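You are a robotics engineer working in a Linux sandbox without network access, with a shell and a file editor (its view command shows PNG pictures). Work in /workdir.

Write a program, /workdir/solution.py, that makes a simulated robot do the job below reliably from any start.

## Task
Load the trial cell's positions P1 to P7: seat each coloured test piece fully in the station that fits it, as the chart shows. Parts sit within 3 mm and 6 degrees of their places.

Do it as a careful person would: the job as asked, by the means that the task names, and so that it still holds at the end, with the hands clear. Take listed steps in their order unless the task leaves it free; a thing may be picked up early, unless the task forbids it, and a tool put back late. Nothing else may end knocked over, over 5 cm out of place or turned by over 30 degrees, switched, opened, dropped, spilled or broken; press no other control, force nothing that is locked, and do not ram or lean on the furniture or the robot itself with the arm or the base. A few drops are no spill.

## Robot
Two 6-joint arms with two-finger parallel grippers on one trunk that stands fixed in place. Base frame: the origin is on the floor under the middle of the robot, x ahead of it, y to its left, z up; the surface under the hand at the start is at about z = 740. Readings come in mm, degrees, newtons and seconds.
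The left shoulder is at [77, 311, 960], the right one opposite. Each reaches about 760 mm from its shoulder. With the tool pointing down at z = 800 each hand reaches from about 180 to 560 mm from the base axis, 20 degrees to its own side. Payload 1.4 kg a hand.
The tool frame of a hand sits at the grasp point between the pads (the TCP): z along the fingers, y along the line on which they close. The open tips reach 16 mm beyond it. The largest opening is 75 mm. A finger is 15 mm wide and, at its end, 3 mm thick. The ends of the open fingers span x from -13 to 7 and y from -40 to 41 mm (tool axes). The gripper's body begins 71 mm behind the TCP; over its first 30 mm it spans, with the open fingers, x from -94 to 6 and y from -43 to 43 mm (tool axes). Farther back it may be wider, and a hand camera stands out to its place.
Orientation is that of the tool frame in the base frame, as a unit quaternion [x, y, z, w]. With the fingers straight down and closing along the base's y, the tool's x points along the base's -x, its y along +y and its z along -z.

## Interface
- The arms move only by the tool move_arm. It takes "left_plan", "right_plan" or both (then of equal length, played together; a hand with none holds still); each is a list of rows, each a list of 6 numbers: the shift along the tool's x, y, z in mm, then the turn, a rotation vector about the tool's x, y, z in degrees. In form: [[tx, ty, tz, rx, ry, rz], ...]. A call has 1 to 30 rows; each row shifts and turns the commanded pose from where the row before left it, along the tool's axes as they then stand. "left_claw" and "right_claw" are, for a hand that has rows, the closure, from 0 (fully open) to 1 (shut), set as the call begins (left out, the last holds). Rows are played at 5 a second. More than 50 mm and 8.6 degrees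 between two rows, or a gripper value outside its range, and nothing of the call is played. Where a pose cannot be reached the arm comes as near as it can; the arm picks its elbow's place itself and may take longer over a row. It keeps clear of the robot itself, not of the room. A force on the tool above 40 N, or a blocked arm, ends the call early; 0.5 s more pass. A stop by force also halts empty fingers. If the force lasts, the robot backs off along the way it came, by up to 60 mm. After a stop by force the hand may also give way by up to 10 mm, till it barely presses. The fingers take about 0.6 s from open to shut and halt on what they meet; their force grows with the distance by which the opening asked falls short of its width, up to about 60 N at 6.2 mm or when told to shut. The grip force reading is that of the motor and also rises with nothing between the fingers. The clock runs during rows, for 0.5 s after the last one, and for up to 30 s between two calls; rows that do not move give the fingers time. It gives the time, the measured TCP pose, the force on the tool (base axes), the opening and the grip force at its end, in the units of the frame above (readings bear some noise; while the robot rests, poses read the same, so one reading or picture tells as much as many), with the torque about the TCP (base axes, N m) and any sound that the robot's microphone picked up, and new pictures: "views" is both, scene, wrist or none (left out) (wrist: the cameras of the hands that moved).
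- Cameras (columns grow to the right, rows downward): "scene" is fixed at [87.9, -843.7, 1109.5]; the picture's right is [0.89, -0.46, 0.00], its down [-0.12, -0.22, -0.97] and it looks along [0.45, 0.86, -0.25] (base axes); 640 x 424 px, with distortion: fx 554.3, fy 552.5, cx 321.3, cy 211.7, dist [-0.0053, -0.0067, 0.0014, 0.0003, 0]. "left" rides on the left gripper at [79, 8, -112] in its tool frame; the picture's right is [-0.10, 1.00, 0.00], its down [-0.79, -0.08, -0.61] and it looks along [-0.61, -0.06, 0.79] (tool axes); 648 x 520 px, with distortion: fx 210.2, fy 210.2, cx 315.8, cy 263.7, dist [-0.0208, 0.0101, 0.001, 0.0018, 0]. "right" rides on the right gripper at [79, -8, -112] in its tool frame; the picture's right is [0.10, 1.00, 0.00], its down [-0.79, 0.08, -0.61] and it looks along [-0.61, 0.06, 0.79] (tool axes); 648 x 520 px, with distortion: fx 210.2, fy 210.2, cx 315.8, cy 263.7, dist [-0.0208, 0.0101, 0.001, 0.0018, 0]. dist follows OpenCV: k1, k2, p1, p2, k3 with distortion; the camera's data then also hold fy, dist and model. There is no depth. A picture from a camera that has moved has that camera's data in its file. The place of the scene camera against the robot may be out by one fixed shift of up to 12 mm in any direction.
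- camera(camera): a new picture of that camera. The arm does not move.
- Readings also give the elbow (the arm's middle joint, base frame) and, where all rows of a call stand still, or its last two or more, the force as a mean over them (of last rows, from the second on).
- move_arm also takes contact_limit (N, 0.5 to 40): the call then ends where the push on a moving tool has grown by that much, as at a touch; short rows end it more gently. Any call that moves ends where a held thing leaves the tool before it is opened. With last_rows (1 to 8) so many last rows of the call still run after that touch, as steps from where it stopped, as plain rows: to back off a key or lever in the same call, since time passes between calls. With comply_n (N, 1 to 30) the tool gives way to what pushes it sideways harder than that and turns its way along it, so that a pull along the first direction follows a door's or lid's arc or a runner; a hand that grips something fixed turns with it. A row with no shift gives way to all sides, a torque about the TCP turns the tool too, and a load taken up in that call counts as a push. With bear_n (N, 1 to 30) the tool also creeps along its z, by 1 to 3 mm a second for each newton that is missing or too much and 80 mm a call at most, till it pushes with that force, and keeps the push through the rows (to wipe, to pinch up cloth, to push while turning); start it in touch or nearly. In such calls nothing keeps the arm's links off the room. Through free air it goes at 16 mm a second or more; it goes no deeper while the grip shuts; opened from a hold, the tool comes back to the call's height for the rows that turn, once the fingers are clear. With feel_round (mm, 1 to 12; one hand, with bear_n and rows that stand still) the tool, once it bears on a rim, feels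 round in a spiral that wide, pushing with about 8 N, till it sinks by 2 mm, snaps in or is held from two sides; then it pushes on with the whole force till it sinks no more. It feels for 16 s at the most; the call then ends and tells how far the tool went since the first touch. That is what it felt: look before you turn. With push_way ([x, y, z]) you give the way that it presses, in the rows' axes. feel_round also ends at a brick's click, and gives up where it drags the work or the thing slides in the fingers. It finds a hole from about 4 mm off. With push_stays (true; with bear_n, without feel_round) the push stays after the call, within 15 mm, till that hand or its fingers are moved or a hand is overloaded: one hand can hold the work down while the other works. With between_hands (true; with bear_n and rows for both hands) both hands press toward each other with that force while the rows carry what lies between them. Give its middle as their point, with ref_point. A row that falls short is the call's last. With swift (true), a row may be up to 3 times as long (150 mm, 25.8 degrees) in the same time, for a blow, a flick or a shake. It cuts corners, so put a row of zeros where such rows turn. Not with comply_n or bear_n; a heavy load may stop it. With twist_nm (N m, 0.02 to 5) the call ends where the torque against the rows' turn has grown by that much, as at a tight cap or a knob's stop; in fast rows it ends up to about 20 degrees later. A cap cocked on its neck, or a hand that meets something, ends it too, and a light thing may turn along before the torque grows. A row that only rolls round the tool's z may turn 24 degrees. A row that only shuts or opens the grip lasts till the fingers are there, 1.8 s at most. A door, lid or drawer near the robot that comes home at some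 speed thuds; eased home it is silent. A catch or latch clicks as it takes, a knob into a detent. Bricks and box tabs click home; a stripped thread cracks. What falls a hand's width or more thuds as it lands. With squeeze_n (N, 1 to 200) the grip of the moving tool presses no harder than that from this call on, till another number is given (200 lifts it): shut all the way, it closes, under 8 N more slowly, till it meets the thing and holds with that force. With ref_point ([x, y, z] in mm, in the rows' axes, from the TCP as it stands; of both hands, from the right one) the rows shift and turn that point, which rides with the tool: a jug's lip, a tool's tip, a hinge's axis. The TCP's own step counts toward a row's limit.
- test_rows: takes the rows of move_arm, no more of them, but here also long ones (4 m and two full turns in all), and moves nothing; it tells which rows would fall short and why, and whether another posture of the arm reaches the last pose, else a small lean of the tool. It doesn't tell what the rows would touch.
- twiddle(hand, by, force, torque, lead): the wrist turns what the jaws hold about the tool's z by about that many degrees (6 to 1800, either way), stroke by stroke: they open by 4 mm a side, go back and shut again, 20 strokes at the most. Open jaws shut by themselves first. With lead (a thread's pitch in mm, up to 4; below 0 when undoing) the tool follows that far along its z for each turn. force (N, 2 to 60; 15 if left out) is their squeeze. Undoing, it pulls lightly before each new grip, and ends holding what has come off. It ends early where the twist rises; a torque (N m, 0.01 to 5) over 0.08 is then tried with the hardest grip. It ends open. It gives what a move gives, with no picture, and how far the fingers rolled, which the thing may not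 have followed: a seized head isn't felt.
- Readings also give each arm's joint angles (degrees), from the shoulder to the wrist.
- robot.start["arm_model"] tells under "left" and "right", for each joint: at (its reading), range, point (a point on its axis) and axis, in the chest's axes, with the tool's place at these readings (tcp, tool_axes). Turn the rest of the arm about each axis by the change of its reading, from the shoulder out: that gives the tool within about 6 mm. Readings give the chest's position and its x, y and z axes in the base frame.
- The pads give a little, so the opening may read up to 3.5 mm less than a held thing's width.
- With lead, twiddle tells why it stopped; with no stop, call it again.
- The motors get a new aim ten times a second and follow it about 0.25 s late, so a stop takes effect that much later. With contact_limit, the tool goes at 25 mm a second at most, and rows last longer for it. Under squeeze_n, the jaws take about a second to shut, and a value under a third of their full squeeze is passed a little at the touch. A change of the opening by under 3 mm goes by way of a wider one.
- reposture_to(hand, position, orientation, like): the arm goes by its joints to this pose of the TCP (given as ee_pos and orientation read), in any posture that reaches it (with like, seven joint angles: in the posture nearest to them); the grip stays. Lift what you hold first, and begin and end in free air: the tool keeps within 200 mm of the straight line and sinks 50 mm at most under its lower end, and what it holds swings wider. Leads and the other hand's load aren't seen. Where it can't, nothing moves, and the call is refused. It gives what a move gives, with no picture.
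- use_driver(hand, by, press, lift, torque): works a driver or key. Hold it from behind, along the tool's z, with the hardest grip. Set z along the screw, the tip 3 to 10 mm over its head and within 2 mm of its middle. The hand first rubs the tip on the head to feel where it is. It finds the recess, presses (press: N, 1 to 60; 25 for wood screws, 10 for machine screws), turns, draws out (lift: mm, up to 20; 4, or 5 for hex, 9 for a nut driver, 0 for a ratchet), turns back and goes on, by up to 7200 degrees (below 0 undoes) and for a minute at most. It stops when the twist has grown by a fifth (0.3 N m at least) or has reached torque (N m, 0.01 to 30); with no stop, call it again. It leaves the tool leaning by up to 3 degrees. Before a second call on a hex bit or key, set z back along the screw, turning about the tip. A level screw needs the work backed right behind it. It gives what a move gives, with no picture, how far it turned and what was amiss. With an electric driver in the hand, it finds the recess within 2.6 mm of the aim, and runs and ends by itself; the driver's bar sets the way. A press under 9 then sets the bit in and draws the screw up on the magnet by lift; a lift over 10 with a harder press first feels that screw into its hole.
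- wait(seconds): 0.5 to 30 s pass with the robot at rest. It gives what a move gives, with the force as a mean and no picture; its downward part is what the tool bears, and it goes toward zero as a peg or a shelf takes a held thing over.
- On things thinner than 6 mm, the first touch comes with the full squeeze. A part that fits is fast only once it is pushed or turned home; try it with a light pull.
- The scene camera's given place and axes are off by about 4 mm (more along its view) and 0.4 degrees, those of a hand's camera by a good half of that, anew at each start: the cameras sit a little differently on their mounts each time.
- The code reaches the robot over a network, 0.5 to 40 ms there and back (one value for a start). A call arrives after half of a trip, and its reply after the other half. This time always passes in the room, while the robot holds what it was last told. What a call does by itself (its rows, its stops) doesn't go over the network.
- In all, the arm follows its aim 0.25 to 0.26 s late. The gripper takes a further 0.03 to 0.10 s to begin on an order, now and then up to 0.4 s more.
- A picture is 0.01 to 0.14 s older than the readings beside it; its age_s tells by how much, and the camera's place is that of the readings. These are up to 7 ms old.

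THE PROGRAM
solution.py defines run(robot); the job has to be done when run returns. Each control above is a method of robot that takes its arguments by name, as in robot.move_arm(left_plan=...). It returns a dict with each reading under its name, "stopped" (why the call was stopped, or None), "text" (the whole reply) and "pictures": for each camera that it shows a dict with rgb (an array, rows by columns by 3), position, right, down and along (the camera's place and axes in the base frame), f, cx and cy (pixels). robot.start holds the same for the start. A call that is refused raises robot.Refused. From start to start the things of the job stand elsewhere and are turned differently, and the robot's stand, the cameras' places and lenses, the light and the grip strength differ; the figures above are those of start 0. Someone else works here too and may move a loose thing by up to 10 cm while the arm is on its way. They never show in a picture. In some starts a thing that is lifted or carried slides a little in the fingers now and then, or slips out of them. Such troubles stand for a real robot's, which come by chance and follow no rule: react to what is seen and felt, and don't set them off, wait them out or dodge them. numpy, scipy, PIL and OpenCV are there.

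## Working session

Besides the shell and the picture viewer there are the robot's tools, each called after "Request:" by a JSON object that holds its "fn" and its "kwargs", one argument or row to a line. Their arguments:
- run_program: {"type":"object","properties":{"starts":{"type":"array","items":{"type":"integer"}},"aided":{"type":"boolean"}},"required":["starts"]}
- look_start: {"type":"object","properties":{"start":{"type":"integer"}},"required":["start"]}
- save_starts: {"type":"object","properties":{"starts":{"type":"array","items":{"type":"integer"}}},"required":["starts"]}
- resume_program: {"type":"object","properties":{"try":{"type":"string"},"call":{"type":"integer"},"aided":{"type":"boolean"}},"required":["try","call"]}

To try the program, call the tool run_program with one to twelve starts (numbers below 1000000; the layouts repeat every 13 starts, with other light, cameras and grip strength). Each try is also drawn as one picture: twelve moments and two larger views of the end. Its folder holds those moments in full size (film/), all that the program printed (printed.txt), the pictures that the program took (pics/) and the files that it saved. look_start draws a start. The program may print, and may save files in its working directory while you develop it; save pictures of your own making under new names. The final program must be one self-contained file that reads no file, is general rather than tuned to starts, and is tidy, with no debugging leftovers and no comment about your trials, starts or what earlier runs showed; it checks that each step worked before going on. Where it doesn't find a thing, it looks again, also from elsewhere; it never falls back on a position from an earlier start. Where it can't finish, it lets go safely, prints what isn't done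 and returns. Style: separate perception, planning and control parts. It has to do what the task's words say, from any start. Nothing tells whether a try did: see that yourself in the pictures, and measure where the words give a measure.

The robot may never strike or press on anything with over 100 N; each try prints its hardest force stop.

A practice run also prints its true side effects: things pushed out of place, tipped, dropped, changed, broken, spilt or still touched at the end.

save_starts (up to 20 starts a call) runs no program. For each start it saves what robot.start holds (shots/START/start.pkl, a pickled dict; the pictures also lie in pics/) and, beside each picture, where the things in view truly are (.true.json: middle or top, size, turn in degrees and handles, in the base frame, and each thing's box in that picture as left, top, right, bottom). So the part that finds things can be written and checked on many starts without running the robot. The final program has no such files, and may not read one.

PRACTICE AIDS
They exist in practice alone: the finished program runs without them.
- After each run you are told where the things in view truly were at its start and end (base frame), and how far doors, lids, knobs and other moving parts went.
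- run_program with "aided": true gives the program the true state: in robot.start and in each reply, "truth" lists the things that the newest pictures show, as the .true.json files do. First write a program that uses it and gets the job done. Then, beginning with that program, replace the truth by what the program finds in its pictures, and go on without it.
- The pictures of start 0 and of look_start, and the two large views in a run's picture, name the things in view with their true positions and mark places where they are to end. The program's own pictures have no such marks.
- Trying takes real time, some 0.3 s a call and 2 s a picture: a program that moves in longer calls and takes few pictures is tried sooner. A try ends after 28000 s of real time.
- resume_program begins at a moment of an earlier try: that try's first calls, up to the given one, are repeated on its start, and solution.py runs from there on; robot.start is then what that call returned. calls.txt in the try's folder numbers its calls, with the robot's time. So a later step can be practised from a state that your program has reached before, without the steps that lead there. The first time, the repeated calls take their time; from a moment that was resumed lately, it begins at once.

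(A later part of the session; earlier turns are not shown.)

```bash
cd /workdir && cat src/30_vision.py
```

```text
# ====================================================================================== perception

def white_of(picture):
    """The colour that grey has in this camera."""
    rgb = picture["rgb"].reshape(-1, 3).astype(np.float32)
    grey = rgb[(rgb.min(1) > 50) & (rgb.max(1) < 245) & (np.ptp(rgb, axis=1) < .25 * rgb.max(1))]
    return np.median(grey / grey.mean(1, keepdims=True), 0) if len(grey) else np.ones(3, np.float32)


class View:
    """A picture with its lens, its pose in the cell and the things that hide parts of it."""

    def __init__(self, picture, white):
        self.image = cv2.GaussianBlur(picture["rgb"].astype(np.float32) / white, (0, 0), .5)
        self.size = np.array(self.image.shape[1::-1])
        self.focal = np.array([picture["f"], picture.get("fy", picture["f"])])
        self.centre = np.array([picture["cx"], picture["cy"]])
        self.lens = np.array(picture.get("dist", [0] * 5), float)
        left, _, right = np.linalg.svd(np.array([picture[key] for key in ("right", "down", "along")]).T)
        self.given = shift(*picture["position"])
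        self.given[:3, :3] = left @ right
        self.pose = self.given
        self.robot = []         # the robot's own solids, in the camera's frame
        self.registered = False

    def pixels(self, local):
        flat = local[..., :2] / np.maximum(local[..., 2:], 1.)
        x, y = flat[..., 0], flat[..., 1]
        k1, k2, p1, p2, k3 = self.lens
        r2 = np.minimum(x * x + y * y, 6)
        gain = 1 + r2 * (k1 + r2 * (k2 + r2 * k3))
        bent = np.stack([x * gain + 2 * p1 * x * y + p2 * (r2 + 2 * x * x),
                         y * gain + 2 * p2 * x * y + p1 * (r2 + 2 * y * y)], -1)
        return np.clip(bent * self.focal + self.centre, -2e4, 2e4)

    def shows(self, local):
        uv = self.pixels(local)
        inside = (uv > 4).all(-1) & (uv < self.size - 5).all(-1)
        return inside & (norm(local[..., :2], axis=-1) < 2.2 * local[..., 2])

    def project(self, points):
        return self.pixels(carry(inv(self.pose), points))

    def grain(self, pose):
        """Millimetres per pixel at a thing with this pose."""
        return norm(pose[:3, 3] - self.pose[:3, 3]) / self.focal[0]

    def on_level(self, uv, z):
        """Where a pixel's ray meets a level plane of the cell; None if it does not."""
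        matrix = np.c_[np.diag(np.r_[self.focal, 0])[:, :2], np.r_[self.centre, 1]]
        flat = cv2.undistortPoints(np.array(uv, float).reshape(1, 1, 2), matrix, self.lens).ravel()
        way = self.pose[:3, :3] @ np.r_[flat, 1]
        length = (z - self.pose[Z, 3]) / way[Z]
        return self.pose[:3, 3] + length * way if length > 0 else None

    def sample(self, image, uv):
        uv = uv.astype(np.float32)
        return cv2.remap(image, uv[..., 0], uv[..., 1], cv2.INTER_LINEAR, borderMode=cv2.BORDER_REPLICATE)

    def cover(self, solids, pose=None, grow=0):
        """Mask of solids that are given in the cell, or in a frame with this pose in the camera."""
        mask = np.zeros(self.size[::-1], np.uint8)
        pose = inv(self.pose) if pose is None else pose
        for solid in solids:
            local = carry(pose, solid.corners)
            if (local[:, Z] > 5).any():
                behind = local[:, Z] <= 5
                local = np.vstack([local[~behind], *(towards_lens(local[~behind], b) for b in local[behind])])
                fill_hull(mask, self.pixels(local))
        return cv2.dilate(mask, np.ones((2 * grow + 1,) * 2, np.uint8)) > 0

    @cached_property
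    def robot_mask(self):
        return self.cover(self.robot, EYE, grow=1)

    @cached_property
    def hsv(self):
        return cv2.cvtColor(self.image / 255, cv2.COLOR_RGB2HSV)

    def hue_match(self, hue, tolerance):
        off = np.abs((self.hsv[..., 0] - hue + 180) % 360 - 180)
        return ramp(off, 1.25 * tolerance, .75 * tolerance) * ramp(self.hsv[..., 2], .04, .1)

    def tint(self, piece):
        """How much each pixel has the piece's colour, from 0 to 1; None for the white piece."""
        if piece.hue is None:
            return None
        saturation = self.hsv[..., 1]
        gaps = [abs(piece.hue - other.hue) for other in PIECES if other is not piece and other.hue is not None]
        tint = self.hue_match(piece.hue, min(30, min(gaps) / 2)) * ramp(saturation, .2, .38)
        if abs(piece.hue - PLATE_HUE) < 30:
            tint = np.where(self.cover([PLATE], grow=2), tint * ramp(saturation, .48, .62), tint)
        return tint

    def level_map(self, image, xs, ys, z):
        """The image as it would lie on a level plane of the cell, and which of that is in view."""
        x, y = np.meshgrid(xs, ys, indexing="ij")
        local = carry(inv(self.pose), np.stack([x, y, np.full_like(x, z)], -1))
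        return self.sample(image.astype(np.float32), self.pixels(local)), self.shows(local)


def towards_lens(points, behind):
    """Where the lines from the points to one behind the camera come close to the lens."""
    part = (points[:, Z:] - 5) / (points[:, Z:] - behind[Z])
    return points + part * (behind - points)


def fill_hull(mask, uv, value=1):
    hull = cv2.convexHull(np.round(uv * 8).astype(np.int32))
    cv2.fillConvexPoly(mask, hull, value, shift=3)


# ---- fitting a shape to the edges in a picture

EDGE_NOISE = .7


@dataclass
class Fit:
    change: np.ndarray       # the correction that was found, as a pose
    information: np.ndarray  # how firmly the picture fixes it
    quality: float           # the share of the expected edge points that lie on an edge
    count: int


def find_edges(view, uv, normals, kinds, reach, tint=None, outer=None):
    """The offset along each normal to the likeliest edge, and that edge's strength."""
    steps = np.arange(-reach - 1.5, reach + 1.51, .5)
    across = uv[:, None] + steps[:, None] * normals[:, None]
    tangents = (normals[:, ::-1] * [1, -1])[:, None]
    profile = sum(view.sample(view.image, across + k * tangents) for k in (-1, 0, 1)) / 3
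    slope = (profile[:, 2:] - profile[:, :-2])[:, 1:-1]
    strength = np.sqrt(np.square(slope).mean(2))
    strength[kinds == BRIGHT_INSIDE] = slope[kinds == BRIGHT_INSIDE].mean(2).clip(0)
    light = np.pad(profile[kinds == BRIGHT_LINE].mean(2), ((0, 0), (2, 2)), mode="edge")
    strength[kinds == BRIGHT_LINE] = (light[:, 4:-4] - np.maximum(light[:, :-8], light[:, 8:])).clip(0)
    offsets, middle = steps[3:-3], strength[:, 1:-1]
    peaks = (middle >= strength[:, :-2]) & (middle > strength[:, 2:]) & (middle > 3.5)
    score = peaks * np.sqrt(middle) * np.exp(-.5 * (offsets / (.6 * reach)) ** 2)
    if tint is not None:
        colour = view.sample(tint, across)
        fall = (colour[:, :-6] - colour[:, 6:]).clip(0)
        score *= np.where(outer[:, None], .25 + fall, 1)
    rows, best = np.arange(len(uv)), score.argmax(1)
    before, peak, after = (strength[rows, best + k] for k in range(3))
    between = .25 * (before - after) / np.minimum(before - 2 * peak + after, -1e-6)
    found = score[rows, best] > 0
    return np.where(found, offsets[best] + between, 0), np.where(found, peak, 0)


def fit_edges(view, shape, pivot, placing, covariance, reaches, blockers=(), tint=None, start=None):
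    """Finds the change for which the shape, at pivot @ change @ placing in the camera, fits the picture.

    The covariance tells how large a change is likely; blockers are solids in the camera's frame."""
    prior = inv(covariance)
    change = np.zeros(6) if start is None else np.array(start, float)
    for turn, reach in enumerate(reaches):
        in_pivot = pose_of(change) @ placing
        in_camera = pivot @ in_pivot
        if turn in (0, len(reaches) - 2):
            points, along, kinds, outer = shape.edges_seen_from(inv(in_camera)[:3, 3])
            local = carry(in_camera, points)
            seen = np.flatnonzero(view.shows(local))
            for solid in (*view.robot, *blockers):
                seen = seen[~solid.hides(np.zeros(3), local[seen])]
            points, along, kinds, outer = points[seen], along[seen], kinds[seen], outer[seen]
        if len(points) < 12:
            return Fit(EYE, np.zeros((6, 6)), 0., 0)
        local = carry(in_camera, points)
        uv = view.pixels(local)
        normals = unit(view.pixels(carry(in_camera, points + .5 * along)) - uv)[:, ::-1] * [1, -1]
        offsets, strength = find_edges(view, uv, normals, kinds, reach, tint, outer)
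        pull = normals * view.focal / local[:, Z:]
        pull = np.c_[pull, -dot(pull, local[:, :2]) / local[:, Z]] @ pivot[:3, :3]
        slopes = np.c_[pull, np.radians(np.cross(carry(in_pivot, points) - change[:3], pull))]
        trust = ramp(strength, 0, 25) * np.where(kinds >= BRIGHT_INSIDE, 3, 1) / EDGE_NOISE ** 2
        step = np.zeros(6)
        for width in (.5, .5, .3, .2, .2, .2):
            weighted = slopes.T * trust / (1 + ((offsets - slopes @ step) / (width * reach)) ** 2)
            information = weighted @ slopes
            step = np.linalg.solve(information + prior, weighted @ offsets - prior @ change)
        change += step
    on_edge = (strength > 0) & (np.abs(offsets - slopes @ step) < .8)
    quality = np.average(on_edge, weights=np.where(kinds >= BRIGHT_INSIDE, 3, 1))
    return Fit(pose_of(change), information, quality, len(points))


# ---- finding the cell

CELL_QUALITY = .6


def plate_guesses(views, distance, yaws, count):
    """Where the blue plate may be, as poses in the frame in which the views' poses are given."""
    step, half = 5., 300.
    axis = np.arange(-distance - half, distance + half + 1, step)
    evidence = np.zeros((len(axis), len(axis)), np.float32)
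    for view in views:
        blue = view.hue_match(PLATE_HUE, 30) * ramp(view.hsv[..., 1], .14, .26)
        flat, shown = view.level_map((blue - .25) * ~view.robot_mask, axis, axis, 0.)
        evidence += flat * shown
    x, y = np.meshgrid(*[np.arange(-half, half + 1, step)] * 2, indexing="ij")
    guesses = []
    for yaw in yaws:
        cos, sin = spin(Z, yaw)[:2, X]
        u, v = x * cos + y * sin, y * cos - x * sin
        beyond = np.maximum(np.maximum(PLATE_X[0] - u, u - PLATE_X[1]), np.abs(v) - PLATE_Y[1])
        template = np.select([beyond < 0, beyond < 30], [1, -1.5]).astype(np.float32)
        score = cv2.matchTemplate(evidence, template, cv2.TM_CCORR)
        i, j = np.unravel_index(score.argmax(), score.shape)
        guesses.append((score[i, j], shift(axis[i] + half, axis[j] + half) @ spin(Z, yaw)))
    return [pose for _, pose in sorted(guesses, key=lambda guess: -guess[0])[:count]]


def search_cell(view, distance, yaws):
    """The camera's pose in the cell, when its present estimate may be far off."""
    fits = []
    for guess in plate_guesses([view], distance, yaws, 3):
        pivot = inv(view.pose) @ guess
        for nudge in ((0, 0, 0), (8, 0, 0), (-8, 0, 0), (0, 8, 0), (0, -8, 0), (0, 0, 2), (0, 0, -2)):
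            fit = fit_edges(view, CELL, pivot, EYE, spread(30, 30, 20, 4, 4, 4), (12, 9, 6, 4, 3, 2, 2),
                            start=np.r_[nudge[:2], 0, 0, 0, nudge[2]])
            fits.append((fit.quality * (fit.count > 150), inv(pivot @ fit.change)))
            if fits[-1][0] > CELL_QUALITY + .1:
                return fits[-1]
    return max(fits, key=lambda found: found[0])


def find_mount(view, tool, opening):
    """The camera's true pose on its hand, from the outline of the fingers."""
    nominal = inv(tool) @ view.given
    fit = fit_edges(view, finger_shape(opening), EYE, inv(nominal), spread(3, 3, 3, .25, .25, .25),
                    (14, 10, 6, 4, 3, 2, 2))
    dbg("mount", fit)
    return nominal @ inv(fit.change)


class Calibration:
    """Where the cell stands and how the arms differ from their readings, learnt from pictures."""

    ARM_USUAL = np.r_[np.zeros(6), .55, .25, .45, .39, 0, 0, 0, .2, .2]   # offsets, sag, wind-up
    ARM_SPREAD = np.r_[np.full(6, 2.5), np.full(3, .5), np.full(6, .15)]
    LEFT_OVER = spread(.7, .7, .7, .17, .17, .17)

    def __init__(self):
        self.prior = inv(spread(30, 30, 10, .25, .35, 4, *self.ARM_SPREAD, *self.ARM_SPREAD))
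        self.restart(EYE)

    def restart(self, cell):
        self.usual = np.r_[cell[:3, 3], vector_of(spin(Y, .6) @ cell)[3:], self.ARM_USUAL, self.ARM_USUAL]
        self.values, self.covariance = self.usual.copy(), inv(self.prior)
        self.sightings = {hand: [] for hand in SIDES}

    @property
    def cell(self):
        return pose_of(self.values[:6])

    def joint_error(self, hand, joints, lag=0., values=None):
        """True joint angles less their readings; lag is the reading less the command."""
        values = self.values if values is None else values
        arm = values[..., 6:21] if hand == "left" else values[..., 21:]
        sag = np.insert(arm[..., 6:9] * gravity_levers(hand, joints), [0, 3, 3], 0, axis=-1)
        return arm[..., :6] + sag + arm[..., 9:] * lag

    def tool(self, hand, joints, lag=0., values=None):
        """The tool's true pose in the cell at these readings."""
        cell = pose_of((self.values if values is None else values)[..., :6])
        return inv(cell) @ tool_at(hand, joints + self.joint_error(hand, joints, lag, values))

    def readings_for(self, hand, tool):
        true = joints_for(hand, self.cell @ tool)
        return true - self.joint_error(hand, true)

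    def linearised(self, hand, joints, lag, mount, measured):
        """The cameras' modelled poses against the measured ones, and the slopes of that."""
        trials = self.values + np.vstack([np.zeros(len(self.values)), .01 * np.eye(len(self.values))])
        misses = vector_of(inv(measured) @ self.tool(hand, joints, lag, trials[:, None]) @ mount)
        return misses[0], np.moveaxis(misses[1:] - misses[0], 0, -1) / .01

    def camera(self, hand, joints, lag, mount):
        """The expected pose of a hand's camera, and its covariance."""
        pose = self.tool(hand, joints, lag) @ mount
        slopes = self.linearised(hand, joints[None], lag[None], mount, pose)[1][0]
        return pose, slopes @ self.covariance @ slopes.T + 2 * self.LEFT_OVER

    def add(self, hand, joints, lag, mount, measured, information):
        weight = information @ inv(np.eye(6) + self.LEFT_OVER @ information)
        self.sightings[hand].append((joints, lag, mount, measured, weight))
        for _ in range(2):
            normal, pull = self.prior.copy(), self.prior @ (self.usual - self.values)
            for name, sightings in self.sightings.items():
                if sightings:
                    *seen, weights = (np.array(column) for column in zip(*sightings))
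                    misses, slopes = self.linearised(name, *seen)
                    oddness = np.einsum("ni,nij,nj->n", misses, weights, misses)
                    weights = weights / (1 + oddness / 60 * (len(sightings) > 4))[:, None, None]
                    weighted = np.einsum("nik,nij->nkj", slopes, weights)
                    normal += np.einsum("nkj,njl->kl", weighted, slopes)
                    pull -= np.einsum("nkj,nj->k", weighted, misses)
            self.covariance = inv(normal)
            self.values = self.values + self.covariance @ pull


def gravity_levers(hand, joints):
    """How far the hand's weight hangs out from joints 2, 3 and 4, against a middling posture."""
    elbow, bend, _, tool = arm_frames(hand, joints)
    points = np.stack([carry(tool, np.array([[-20., 0., -120.]]))[..., 0, :], elbow[..., :3, 3], bend[..., :3, 3]])
    heading = np.radians(-SIDES[hand] * joints[..., 0])
    weight, at_elbow, at_bend = dot((points - shoulder_of(hand))[..., :2], np.stack([np.cos(heading), np.sin(heading)], -1))
    return np.stack([(weight - SHOULDER_OUT) / 400, (weight - at_elbow) / 250, (weight - at_bend) / 100], -1)


# ---- finding the pieces

PIECE_QUALITY, HELD_QUALITY = .5, .72


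@dataclass
class Sighting:
    pose: np.ndarray
    score: float
    grain: float    # mm per pixel

    @property
    def worth(self):
        return self.score - .08 * self.grain


def floor_under(x, y):
    """The level on which a loose piece would rest here."""
    return np.where((PLATE_X[0] < x) & (x < PLATE_X[1]) & (np.abs(y) < PLATE_Y[1]), 0., TABLE_LEVEL)


def on_table(x, y):
    """Whether a loose piece may be here: on the table and not in the chart."""
    return (TABLE_X[0] < x) & (x < TABLE_X[1]) & (np.abs(y) < TABLE_Y[1]) & ((x < 230) | (np.abs(y) > 380))


def resting(piece, turn, x, y):
    """The pose of a piece that lies at this place under this turn."""
    return shift(x, y, floor_under(x, y) - carry(turn, piece.shape.corners)[:, Z].min()) @ turn


def stencil(view, piece, pose):
    """A mask of the piece's outline, and its corner in the picture."""
    outlines = [view.project(carry(pose, solid.corners)) for solid in piece.shape.solids]
    corner = np.floor(np.vstack(outlines).min(0))
    mask = np.zeros(np.clip(np.vstack(outlines).max(0) - corner + 2, 2, 400).astype(int)[::-1], np.float32)
    for outline in outlines:
        fill_hull(mask, outline - corner)
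    return mask, corner


def colour_patches(view, piece, tint, area):
    """Places within the area where the picture has about a piece's worth of its colour."""
    patches = cv2.morphologyEx((tint > .5).astype(np.uint8), cv2.MORPH_OPEN, np.ones((2, 2)))
    _, _, sizes, middles = cv2.connectedComponentsWithStats(cv2.morphologyEx(patches, cv2.MORPH_CLOSE, np.ones((3, 3))))
    places = []
    for size, uv in zip(sizes[1:, cv2.CC_STAT_AREA], middles[1:]):
        place = view.on_level(uv, TABLE_LEVEL + 22) if size > 15 else None
        if place is not None and on_table(*place[:2]) and (area[0] < place[:2]).all() and (place[:2] < area[1]).all():
            share = size / stencil(view, piece, resting(piece, EYE, *place[:2]))[0].sum().clip(1)
            if .15 < share < 3.5:
                places.append((abs(np.log(share)), place))
    return [place for _, place in sorted(places, key=lambda entry: entry[0])[:3]]


def coloured_guesses(view, piece, tint, hidden, area):
    """Resting poses of a coloured piece, each with how well its outline covers the colour."""
    if abs(piece.hue - RAIL_HUE) < 30:
        tint = tint * ~view.cover(RAIL_FRAME, grow=2)
    turns = [spin(Z, yaw) @ rest for k, rest in enumerate(piece.rests)
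             for yaw in (np.arange(0, 180, 15.) if k else piece.yaws)]
    for middle in colour_patches(view, piece, tint, area):
        span = int(90 * view.focal[0] / max(carry(inv(view.pose), middle[None])[0, Z], 60)) + 6
        origin = np.round(view.project(middle[None])[0]) - span
        window = np.stack(np.meshgrid(*[np.arange(2 * span)] * 2), -1) + origin
        inside = (window >= 0).all(-1) & (window < view.size).all(-1)
        colour, bare = (view.sample(image.astype(np.float32), window) * inside for image in (tint, (1 - tint) * ~hidden))
        guesses = []
        for turn in turns:
            pose = resting(piece, turn, *middle[:2])
            mask, corner = stencil(view, piece, pose)
            if max(mask.shape) >= 2 * span:
                continue
            hits, misses = (cv2.matchTemplate(image, mask, cv2.TM_CCORR) for image in (colour, bare))
            row, column = np.unravel_index((hits - .7 * misses).argmax(), hits.shape)
            near = colour[max(row - 6, 0):row + mask.shape[0] + 6, max(column - 6, 0):column + mask.shape[1] + 6]
            place = view.on_level(view.project(pose[None, :3, 3])[0] + origin + [column, row] - corner, pose[Z, 3])
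            if place is not None:
                overlap = hits[row, column] / max(near.sum() + misses[row, column], .6 * mask.sum())
                guesses.append((overlap, resting(piece, turn, *place[:2])))
        yield from sorted(guesses, key=lambda guess: -guess[0])[:5]


def white_guesses(view, piece, hidden, area):
    """Resting poses of the link: its top is brighter than all round it, with two dark holes if upright."""
    step, border = 2., 20
    xs, ys = (np.arange(low - border * step, high + border * step, step) for low, high in area.T)
    x, y = np.meshgrid(xs[border:-border], ys[border:-border], indexing="ij")
    brightness = np.where(hidden, np.nan, view.image.min(2) + 10)
    guesses = []
    for floor in (TABLE_LEVEL, 0.):
        light, shown = view.level_map(brightness, xs, ys, floor + 23)
        light = np.log(np.where(shown, light, np.nan))
        possible = on_table(x, y) & (floor_under(x, y) == floor)
        for yaw in np.arange(0, 180, 10.) if possible.any() else ():
            def at(*points):
                offsets = border + np.round(np.array(points) @ spin(Z, yaw)[:2, :2].T / step).astype(int)
                return np.array([light[i:i + x.shape[0], j:j + x.shape[1]] for i, j in offsets])

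            def darker(points, contrast):
                return np.nan_to_num(np.clip((face - at(*points)) / contrast, -1, 1), nan=.3)

            face = at((0, 0), (7, 5), (7, -5), (-7, 5), (-7, -5)).min(0)
            ring = darker([(u, v) for u in (-22, 0, 22) for v in (-17, 17)] + [(-38, 0), (38, 0)], .1).mean(0)
            upright = .55 * ring + .45 * darker([(-19, 0), (19, 0)], .3).min(0)
            lying = .9 * ring - darker([(-26, 0), (-17, 0), (17, 0), (26, 0)], .15).max(0).clip(0)
            for rest, score in zip(piece.rests, (upright, lying)):
                score = cv2.blur(np.where(possible & np.isfinite(face), score, 0).astype(np.float32), (2, 2))
                best = np.unravel_index(score.argmax(), score.shape)
                guesses.append((score[best], resting(piece, spin(Z, yaw) @ rest, x[best], y[best])))
    return sorted(guesses, key=lambda guess: -guess[0])[:5]


def refine_piece(view, piece, pose, covariance, reaches, others, tint, start=None):
    """Fits a piece that is near this pose in the cell; the covariance is in the cell's axes."""
    to_camera, middle = inv(view.pose), shift(*pose[:3, 3])
    near = [solid for solid in (*CELL.solids, *others) if norm(solid.middle - pose[:3, 3]) < solid.radius + 200]
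    fit = fit_edges(view, piece.shape, to_camera @ middle, inv(middle) @ pose, covariance, reaches,
                    [solid.placed(to_camera) for solid in near], tint, start)
    return middle @ fit.change @ inv(middle) @ pose, fit


def find_piece(view, piece, others=(), near=None, radius=130.):
    """The best sighting of a loose piece in this view, or None. Others are solids that may hide it."""
    area = np.array([TABLE_X, TABLE_Y]).T if near is None else np.array([near[:2] - radius, near[:2] + radius])
    tint = view.tint(piece)
    hidden = view.robot_mask | view.cover([*CELL.solids, *RAIL_FRAME, *others], grow=1)
    guesses = white_guesses(view, piece, hidden, area) if tint is None else coloured_guesses(view, piece, tint, hidden, area)
    sightings = []
    for likeness, guess in guesses:
        if likeness > .5:
            pose, fit = refine_piece(view, piece, guess, spread(8, 8, 1, .3, .3, 12), (5, 4, 3, 2, 2), others, tint)
            grain = view.grain(pose)
            doubt = .06 * grain * (pose[Z, Z] < .9)
            if fit.quality > PIECE_QUALITY:
                sightings.append(Sighting(pose, (likeness + fit.quality) / 2 - doubt, grain))
    return max(sightings, key=lambda sighting: sighting.score, default=None)
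```

```bash
cd /workdir && cat src/35_observer.py src/40_planning.py
```

```text
def solids_of(places, without=None):
    return [solid.placed(pose) for piece, pose in places.items() if piece is not without
            for solid in piece.shape.solids]


def squared_up(piece, held, pinch):
    """The pose in the tool that a piece takes when the jaws close on it with this pinch."""
    lines = held[:3, :3] @ piece.symmetries[:, :3, :3] @ spin(Z, pinch.heading)[:3, X]
    line = lines[lines[:, Y].argmax()]
    axis = np.cross(line, EYE[:3, Y])
    turned = pose_of(np.r_[0, 0, 0, unit(axis) * np.degrees(np.arcsin(norm(axis)))]) @ held
    return moved(turned, [0, -turned[Y, 3], 0])


class Observer:
    """Keeps what the cameras have told: the calibration and the places of the pieces."""

    def __init__(self, start, arms):
        self.arms, self.places, self.sightings = arms, {}, {}
        self.hints = {}     # where each piece was when it was lost from sight
        self.whites = {name: white_of(picture) for name, picture in start["pictures"].items()}
        self.mounts = {hand: find_mount(View(start["pictures"][hand], self.whites[hand]),
                                        tool_at(hand, arm.joints), arm.opening) for hand, arm in arms.items()}
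        self.calibration = Calibration()
        self.scene_pose = None

    def view(self, camera, picture):
        """A view whose pose is still the one that the robot gave, in the base frame."""
        view = View(picture, self.whites[camera])
        solids = list(STAND)
        for hand, arm in self.arms.items():
            links = arm_solids(hand, arm.joints + self.calibration.joint_error(hand, arm.joints))
            solids += links[:1] if hand == camera else links
        if camera in self.arms:
            arm, mount = self.arms[camera], self.mounts[camera]
            view.pose = self.calibration.cell @ self.calibration.tool(camera, arm.joints, arm.lag) @ mount
            view.robot = [solid.placed(inv(mount)) for solid in hand_solids(arm.opening)]
        view.robot += [solid.placed(inv(view.pose)) for solid in solids]
        return view

    def guess_cell(self, views):
        """Starts the calibration from the blue plate that these base-frame views show."""
        level = shift(400, 0, PLATE_ABOVE_FLOOR)
        for view in views:
            view.pose = inv(level) @ view.pose
        self.calibration.restart(level @ plate_guesses(views, 700, np.arange(-90, 91, 3), 1)[0])

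    def scene_view(self, picture):
        view = self.view("scene", picture)
        view.pose = inv(self.calibration.cell) @ view.pose
        if self.scene_pose is None:
            quality, pose = search_cell(view, 40, np.arange(-4, 5, 2))
            self.scene_pose = pose if quality > CELL_QUALITY else None
        if self.scene_pose is not None:
            view.pose = self.scene_pose
        return view

    def hand_view(self, hand, picture, piece=None, held=None, learn=True):
        """A view from a hand, which may hold a piece, fitted to the cell where enough of that shows."""
        arm, mount, view = self.arms[hand], self.mounts[hand], self.view(hand, picture)
        expected, covariance = self.calibration.camera(hand, arm.joints, arm.lag, mount)
        view.pose, start = expected, None
        blockers = [solid.placed(inv(expected)) for solid in solids_of(self.places, piece)]
        if piece is not None:
            blockers += [solid.placed(inv(mount) @ held) for solid in piece.shape.solids]
        doubt = np.sqrt(np.diag(covariance)[3:].max())
        if doubt > 1:
            quality, pose = search_cell(view, 120, np.arange(-15, 16, 3))
            start = vector_of(inv(pose) @ expected) if quality > CELL_QUALITY else None
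        for looseness, reaches in ((1, (5, 3, 2, 2)), (25, (14, 10, 7, 5, 3, 2, 2))):
            fit = fit_edges(view, CELL, EYE, inv(expected), looseness * covariance, reaches, blockers, start=start)
            wanted = CELL_QUALITY + .12 * ramp(fit.count, 1200, 400) * (looseness > 1)
            view.registered = fit.quality > wanted and fit.count > (200 if doubt > 1 else 80)
            if view.registered or fit.count < 200:
                break
        dbg("view", self, hand, view, fit, expected, picture)
        if view.registered:
            view.pose = expected @ inv(fit.change)
            if learn:
                self.calibration.add(hand, arm.joints, arm.lag, mount, view.pose, fit.information)
        return view

    def knows(self, hand):
        return bool(self.calibration.sightings[hand])

    def spot(self, view, piece, anywhere=False):
        """Looks for a loose piece near its last place, or anywhere; returns the sighting."""
        last = self.places.get(piece)
        near = None if anywhere or last is None else last[:3, 3]
        sighting = find_piece(view, piece, solids_of(self.places, piece), near)
        dbg("spot", view, piece, sighting)
        return sighting if sighting and sighting.score > (.78 if piece.hue is None else .66) else None

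    def track(self, view, piece):
        """A close sighting of a piece that should still be where it was last seen, or None."""
        pose, fit = refine_piece(view, piece, self.places[piece], spread(3, 3, .7, .3, .3, 3), (7, 5, 3, 2, 2),
                                 solids_of(self.places, piece), view.tint(piece))
        tracked = Sighting(pose, fit.quality * (fit.count > 25), view.grain(pose))
        dbg("track", view, piece, tracked)
        if tracked.score > HELD_QUALITY:
            return tracked
        return self.spot(view, piece) or (tracked if tracked.score > PIECE_QUALITY + .05 else None)

    def take_note(self, view, pieces, anywhere=False):
        """Updates the places of these loose pieces from a view, where it is the better witness."""
        for piece in pieces:
            new, old = self.spot(view, piece, anywhere), self.sightings.get(piece)
            if new is None:
                continue
            elsewhere = old is not None and norm(new.pose[:3, 3] - old.pose[:3, 3]) > 40
            if old is None or new.worth > old.worth or (elsewhere and not anywhere and new.score > .85):
                self.note(piece, new)

    def note(self, piece, sighting):
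        self.places[piece], self.sightings[piece] = sighting.pose, sighting

    def forget(self, piece):
        if piece in self.places:
            self.hints[piece] = self.places.pop(piece)[:3, 3]
        self.sightings.pop(piece, None)

    def held_pose(self, view, hand, piece, grasp):
        """The pose of a held piece in the tool, and whether it has slid from this grasp."""
        mount, tint = self.mounts[hand], view.tint(piece)
        near = [solid.placed(inv(view.pose)) for solid in (*CELL.solids, *solids_of(self.places, piece))]

        def fit_with(covariance, reaches, start=None):
            fit = fit_edges(view, piece.shape, inv(mount), grasp, covariance, reaches, near, tint, start)
            return fit.quality * (fit.count > 25), fit.change

        quality, change = fit_with(spread(.5, .3, .5, .3, .4, .3), (5, 3, 2, 2))
        slid = False
        if quality < HELD_QUALITY or norm(vector_of(change) * [1, .5, 1, .3, .7, .3]) > 1.2:
            fits = [fit_with(spread(3, .4, 3, .4, 1.5, .4), (8, 6, 4, 3, 2, 2))]
            if fits[0][0] < HELD_QUALITY:
                fits += [fit_with(spread(8, .7, 8, 1.5, 10, 2), (8, 6, 4, 3, 2, 2), (x, 0, z, 0, turn, 0))
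                         for x in (-6, 0, 6) for z in (-4, 4, 12) for turn in (-20, 0, 20)]
            best = max(fits, key=lambda found: found[0] - .004 * norm(vector_of(found[1])))
            slid = best[0] > max(quality + (.08 if quality < HELD_QUALITY else -.02), PIECE_QUALITY)
            quality, change = best if slid else (quality, change)
        dbg("held", self, view, hand, piece, grasp, quality, change, slid)
        return (change @ grasp if quality > PIECE_QUALITY else grasp), slid

    def check_station(self, view, piece):
        """Looks whether a piece stands in its station, at whatever depth, and notes it if so."""
        others, tint = solids_of(self.places, piece), view.tint(piece)
        freedom = spread(.3, .3, .3, 1, 1, 1)
        freedom[:3, :3] += 25 * np.outer(piece.axis, piece.axis)
        fits = [refine_piece(view, piece, piece.seat @ shift(z=height), freedom, (5, 4, 3, 2, 2), others, tint)
                for height in np.arange(0, piece.stroke + 3, 5)]
        pose, fit = max(fits, key=lambda found: found[1].quality * (found[1].count > 25))
        dbg("station", view, piece, pose, fit)
        there = view.registered and fit.quality > HELD_QUALITY - .1 and fit.count > 25 and piece.in_station(pose)
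        if there:
            self.note(piece, Sighting(pose, fit.quality, view.grain(pose)))
        return there


# ======================================================================================== planning

HOVER = 55.             # height over a grasp from which a hand comes down
MOUTH_GAP = 11.         # gap over a station's mouth at which a piece is lined up
LEAST_CLEARANCE, TRAVEL_CLEARANCE = 2.5, 25.
REGRIP_COST = 4.
TOOL_DOWN = spin(Y, 180)
PARKED_ARMS = {hand: arm_solids(hand, PARKED) for hand in SIDES}


class Mishap(Exception):
    """A step cannot be done or did not go as planned; the job looks again and goes on from what it finds."""


@dataclass
class Grips:
    """Ways to hold a piece: tool poses in the piece's frame, with their pinches, openings and costs."""
    poses: np.ndarray
    pinches: np.ndarray
    openings: np.ndarray
    costs: np.ndarray


def grips_of(piece):
    grips = [(spin(Z, pinch.heading - 90) @ shift(z=height) @ spin(Y, -lean) @ TOOL_DOWN @ shift(2, 0, -short),
              pinch, pinch.opening, pinch.cost + ((lean - 10) / 32) ** 2 + .5 * rank + (short / 5) ** 1.3)
             for pinch in piece.pinches for lean in range(-65, 71, 5)
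             for rank, height in enumerate(piece.grip_heights) for short in (0, 5, 10, 14)]
    return Grips(*(np.array(column) for column in zip(*grips)))


def way_out(tool, upward):
    """The direction nearest to `upward` in which open jaws slide off a piece without touching it."""
    return way_across(upward, tool[..., :3, Y])


def clearance_cost(clearance):
    return np.where(clearance < LEAST_CLEARANCE, np.inf, (np.maximum(14 - clearance, 0) / 6) ** 2)


class Site:
    """What it costs one hand to hold a piece at one pose, for each grip.

    The costs begin as lower bounds; `check` makes one of them exact. With rocks, the jaws may meet
    the piece askew by these angles, as they straighten it when they close."""

    def __init__(self, planner, hand, piece, pose, grips, rise=HOVER, upward=UP, rocks=(0,)):
        self.planner, self.hand, self.piece, self.grips = planner, hand, piece, grips
        self.rise, self.upward = rise, upward
        square = pose @ piece.symmetries @ grips.poses[:, None]
        self.options = np.concatenate([square @ spin(X, rock) for rock in rocks], 1)
        self.floor = np.full(self.options.shape[:2], -np.inf)
        for opening in np.unique(grips.openings):
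            chosen = (grips.openings == opening)[:, None] & (self.options[..., Z, Z] < -.25)
            skin = hand_points(hand, opening)
            rows = self.options[chosen][:, Z]
            heights = rows[:, :3] @ skin[ConvexHull(skin).vertices].T + rows[:, 3:]
            self.floor[chosen] = heights.min(1) - floor_under(*pose[:2, 3])
        possible = self.floor >= LEAST_CLEARANCE
        self.askew = np.repeat(np.abs(rocks) / 1.5, len(piece.symmetries))
        self.posture = np.full(self.floor.shape, np.inf)
        self.posture[possible] = planner.posture_cost(hand, self.options[possible])
        self.bounds = self.posture + self.askew + clearance_cost(self.floor)
        self.costs = self.bounds.min(1)
        self.tools = {}

    def check(self, grip):
        if grip in self.tools:
            return
        order = np.argsort(self.bounds[grip])[:12]
        order = order[np.isfinite(self.bounds[grip, order])]
        tools = self.options[grip, order]
        lines = moved(tools, np.linspace(0, self.rise, 5)[:, None, None] * way_out(tools, self.upward))
        room = self.planner.clearance(self.hand, lines, self.grips.openings[grip], self.piece)
        posture = np.maximum(self.posture[grip, order], self.planner.posture_cost(self.hand, lines[-1]))
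        costs = posture + self.askew[order] + clearance_cost(np.minimum(room.min(0), self.floor[grip, order]))
        costs += self.planner.sight_cost(self.hand, tools, self.piece)
        self.costs[grip], self.tools[grip] = costs.min(), tools[costs.argmin()]


def cheapest_grip(*sites):
    """The grip that costs least at all these sites together: (cost, grip)."""
    while True:
        totals = sites[0].grips.costs + sum(site.costs for site in sites)
        grip = int(totals.argmin())
        if np.isinf(totals[grip]) or all(grip in site.tools for site in sites):
            return totals[grip], grip
        for site in sites:
            if np.isfinite(sum(other.costs[grip] for other in sites)):
                site.check(grip)


@dataclass
class Transfer:
    """One pick and place: to the piece's station, or to a pose on the table if a goal is given."""
    hand: str
    pinch: Pinch
    tool: np.ndarray    # the tool's pose as it takes the piece
    upward: np.ndarray  # the direction in which the piece is lifted
    goal: np.ndarray | None
    cost: float


def transfer_between(source, target, goal, further=0.):
    cost, grip = cheapest_grip(source, target)
    if np.isinf(cost):
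        return None
    return Transfer(source.hand, source.grips.pinches[grip], source.tools[grip], source.upward, goal, cost + further)


class Planner:
    """Chooses grips, viewpoints and paths from what is known of the cell, the pieces and the arms."""

    def __init__(self, calibration, places):
        self.calibration, self.places = calibration, places
        self.hands = list(SIDES)
        self.grips = {piece: grips_of(piece) for piece in PIECES}

    # ---- costs

    def posture_cost(self, hand, tools):
        joints = self.calibration.readings_for(hand, tools)
        room = joint_room(joints)
        twisted = np.nan_to_num(((joints[..., 4] - 90) / 70) ** 2 + (joints[..., 5] / 150) ** 2)
        return np.where(room < 5, np.inf, (np.maximum(22 - room, 0) / 10) ** 2 + twisted)

    def obstacles(self, hand, without):
        """Solids to keep off, each with an extra margin."""
        to_cell = inv(self.calibration.cell)
        robot = [(solid.placed(to_cell), 6) for solid in (*STAND, *PARKED_ARMS[other_hand(hand)])]
        loose = [(solid, 3) for solid in solids_of(self.places, without)]
        return [(solid, 0) for solid in FIXED_OBSTACLES] + robot + loose

    def clearance(self, hand, tools, opening, piece=None, held=None, enough=14.):
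        """The least distance of the hand and wrist from everything but the piece, which they may hold."""
        skin = hand_points(hand, opening)
        if held is not None:
            skin = np.vstack([skin, carry(held, piece.shape.samples[0][::6])])
        joints = np.nan_to_num(joints_for(hand, self.calibration.cell @ tools))
        _, bend, wrist, _ = (inv(self.calibration.cell) @ frame for frame in arm_frames(hand, joints))
        motors = np.array([[0., 0., 0.], [0., 0., 65.], [50., 0., 0.]])
        points = np.concatenate([carry(tools, skin), carry(wrist, motors), bend[..., None, :3, 3]], -2)
        return self.room(hand, points, np.r_[np.where(skin[:, Z] < -45, 3, 0), 40, 38, 34, 45], piece, enough)

    def sight_cost(self, hand, tools, piece):
        """The cost of things that stand between the hand's camera and the piece."""
        points = sight_line(hand)
        return 4 * ramp(self.room(hand, carry(tools, points), np.zeros(len(points)), piece, 10.), 10, -5)

    def room(self, hand, points, radii, piece, enough):
        """The least distance of each set of balls from everything but the piece."""
        gaps = np.minimum(points[..., Z] - TABLE_LEVEL - radii, enough)
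        low, high = points - (radii + enough + 6)[:, None], points + (radii + enough + 6)[:, None]
        lowest, highest = low.reshape(-1, 3).min(0), high.reshape(-1, 3).max(0)
        for solid, margin in self.obstacles(hand, piece):
            if (lowest < solid.high).all() and (highest > solid.low).all():
                near = np.nonzero((low < solid.high).all(-1) & (high > solid.low).all(-1))
                gaps[near] = np.minimum(gaps[near], solid.distance(points[near]) - radii[near[-1]] - margin)
        return gaps.min(-1)

    # ---- picking and placing

    def pick_site(self, hand, piece):
        pose = self.places[piece]
        if piece.in_station(pose):
            return Site(self, hand, piece, pose, self.grips[piece], upward=piece.axis)
        return Site(self, hand, piece, pose, self.grips[piece], rocks=(0, -6, 6, -12, 12))

    def station_site(self, hand, piece, grips):
        return Site(self, hand, piece, piece.seat, grips, piece.stroke + 30, piece.axis)

    def free_spots(self, piece, hands, count):
        """Free places on the table that these hands reach with ease, the handiest first."""
        spots = np.stack(np.meshgrid(np.arange(-260., 110, 40), np.arange(-520., 521, 40)), -1).reshape(-1, 2)
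        points = at_height(spots, TABLE_LEVEL + 5)
        gaps = np.min([solid.distance(points) for solid in (PLATE, *solids_of(self.places, piece))], 0)
        in_base = carry(self.calibration.cell, points)
        under_stand = STAND[0].distance(at_height(in_base[:, :2], STAND[0].middle[Z]))
        costs = sum(((norm((in_base - shoulder_of(hand))[:, :2], axis=1) - 400) / 100) ** 2 for hand in hands)
        costs = costs + 4 * ramp(gaps, 130, 60) + norm(spots - piece.seat[:2, 3], axis=1) / 300
        costs[(gaps < 60) | (under_stand < 110)] = np.inf
        return [spots[k] for k in np.argsort(costs)[:count] if np.isfinite(costs[k])]

    def table_poses(self, piece, hands, rests):
        for spot in self.free_spots(piece, hands, 5):
            for rest in rests:
                for yaw in piece.yaws[::2] if rest[Z, Z] > .9 else range(0, 180, 30):
                    yield resting(piece, spin(Z, yaw) @ rest, *spot)

    def plan_transfer(self, piece, hands=None):
        """The next pick and place that brings a loose piece toward its station, or None."""
        grips, hands = self.grips[piece], hands or self.hands
        sources = {hand: self.pick_site(hand, piece) for hand in hands}
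        stations = {hand: self.station_site(hand, piece, grips) for hand in self.hands}
        plans = [transfer_between(sources[hand], stations[hand], None) for hand in hands]

        def least_cost():
            return min((plan.cost for plan in plans if plan), default=np.inf)

        relays = [(cheapest_grip(sources[first])[0] + cheapest_grip(stations[second])[0], first, second)
                  for first in hands for second in self.hands]
        for bound, first, second in sorted(relays):
            for goal in self.table_poses(piece, (first, second), piece.rests[:1]):
                if bound + REGRIP_COST + 2 >= least_cost():
                    break
                middle = {hand: Site(self, hand, piece, goal, grips) for hand in {first, second}}
                further = cheapest_grip(middle[second], stations[second])[0] + REGRIP_COST
                if further < least_cost():
                    plans.append(transfer_between(sources[first], middle[first], goal, further))
        return min(filter(None, plans), key=lambda plan: plan.cost, default=None) or self.plan_shift(piece, hands)

    def plan_shift(self, piece, hands=None):
        """A pick and place that brings a piece to any handy spot of the table, or None."""
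        grips = self.grips[piece]
        sources = [self.pick_site(hand, piece) for hand in hands or self.hands]
        sources = sorted((site for site in sources if np.isfinite(cheapest_grip(site)[0])), key=cheapest_grip)
        for rests in (piece.rests[:1], piece.rests[1:]):
            for source in sources:
                for goal in self.table_poses(piece, (source.hand,), rests):
                    plan = transfer_between(source, Site(self, source.hand, piece, goal, grips), goal)
                    if plan:
                        return plan
        return None

    def blocker_of(self, piece, plan, neighbours):
        """A loose neighbour that is worth moving out of the way of a poor or missing plan, or None."""
        cost = np.inf if plan is None else plan.cost
        for other in neighbours if cost > 3 * REGRIP_COST else ():
            place = self.places.pop(other)
            better = self.plan_transfer(piece)
            self.places[other] = place
            if better and better.cost + 2 * REGRIP_COST < cost and self.plan_shift(other):
                return other
        return None

    def still_good(self, plan, piece):
        """Whether a planned grasp is still within reach and clear of everything."""
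        line = moved(plan.tool, np.linspace(0, HOVER, 5)[:, None] * way_out(plan.tool, plan.upward))
        return (joint_room(self.calibration.readings_for(plan.hand, line)).min() > 4
                and self.clearance(plan.hand, line, plan.pinch.opening, piece).min() > LEAST_CLEARANCE - .5)

    def plan_placing(self, hand, piece, held, opening, goal):
        """Of the poses that are as good as the goal, the best for the piece as it is really held."""
        grips = Grips(inv(held)[None], np.array([None]), np.array([opening]), np.zeros(1))
        site = self.station_site(hand, piece, grips) if goal is None else Site(self, hand, piece, goal, grips)
        cost, grip = cheapest_grip(site)
        return site.tools[grip] @ held if np.isfinite(cost) else None

    def plan_rest(self, hand, piece, held, opening):
        """A pose on the table in which a held piece can be set down."""
        poses = (self.plan_placing(hand, piece, held, opening, goal) for rest in piece.rests
                 for goal in self.table_poses(piece, (hand,), [rest]))
        pose = next((pose for pose in poses if pose is not None), None)
        if pose is None:
            raise Mishap(f"there is no place to set the {piece.name} down")
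        return pose

    # ---- looking

    def nearest_first(self, target):
        """The hands, by their distance from a point of the cell."""
        point = carry(self.calibration.cell, np.array([target], float))[0]
        return sorted(self.hands, key=lambda hand: norm(point - shoulder_of(hand)))

    def viewpoint(self, hand, target, distance, turn=0., lean=20.):
        """A free tool pose that points at the target from about this distance, or None."""
        x, y = (carry(self.calibration.cell, np.array([target], float))[0] - shoulder_of(hand))[:2]
        heading = np.degrees(np.arctan2(y, x)) - vector_of(self.calibration.cell)[5]
        turns, leans, extras = (axis.ravel() for axis in np.meshgrid(
            np.arange(-75, 76, 15), np.arange(-30, 71, 10), np.array([0, 40, 80, 140, 220])))
        tools = shift(*target) @ spin(Z, heading + turns) @ spin(Y, -leans) @ TOOL_DOWN @ shift(z=-distance - extras)
        costs = self.posture_cost(hand, tools) + ((turns - turn) / 25) ** 2 + ((leans - lean) / 25) ** 2 + extras / 50
        for batch in np.array_split(np.argsort(costs)[:120], 8):
            room = self.clearance(hand, tools[batch], FULL_OPENING, enough=60)
            good = batch[np.isfinite(costs[batch]) & (room > min(50, distance / 3))]
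            if len(good):
                return tools[good[0]]
        return None

    # ---- paths

    def exits(self, hand, joints):
        """Paths that lead straight up from a posture, from none to a long one."""
        tool = self.calibration.tool(hand, joints)
        paths = [joints[None]]
        for height in (25, 50, 80, 120, 170):
            path = self.calibration.readings_for(hand, line_between(tool, moved(tool, UP * height), 15.))
            if joint_room(path).min() < min(3, joint_room(joints) - 1):
                break
            paths.append(path)
        return paths

    def route(self, hand, start, end, opening, piece=None, held=None, margin=TRAVEL_CLEARANCE):
        """A joint path between two postures: straight up, across in free air, and straight down."""
        def clearance(path):
            return self.clearance(hand, self.calibration.tool(hand, path), opening, piece if held is not None else None,
                                  held, margin)

        def usable(paths):
            rooms = clearance(np.array([path[-1] for path in paths]))
            return [path for path, room in zip(paths, rooms) if room >= min(margin, rooms.max())]

        ups, downs = usable(self.exits(hand, start)), usable(self.exits(hand, end))
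        choices = sorted((len(up) + len(down) + 8 * tuck, i, j, tuck) for i, up in enumerate(ups)
                         for j, down in enumerate(downs) for tuck in (0, .3, .6, 1))
        best, best_room = None, -np.inf
        for _, i, j, tuck in choices:
            a, b = ups[i][-1], downs[j][-1]
            bend = tuck * (PARKED - (a + b) / 2) * [0, 1, 1, 1, 1, 0]
            parts = np.linspace(0, 1, int((np.abs(b - a) + 2 * np.abs(bend)).max() / 3) + 2)[:, None]
            across = a + parts * (b - a) + 4 * parts * (1 - parts) * bend
            rooms = clearance(across)
            if rooms.min() > best_room:
                best, best_room = np.vstack([ups[i][:-1], across, downs[j][-2::-1]]), rooms.min()
            if rooms.min() >= min(margin, rooms[0], rooms[-1]) - .1:
                break
        return best
```

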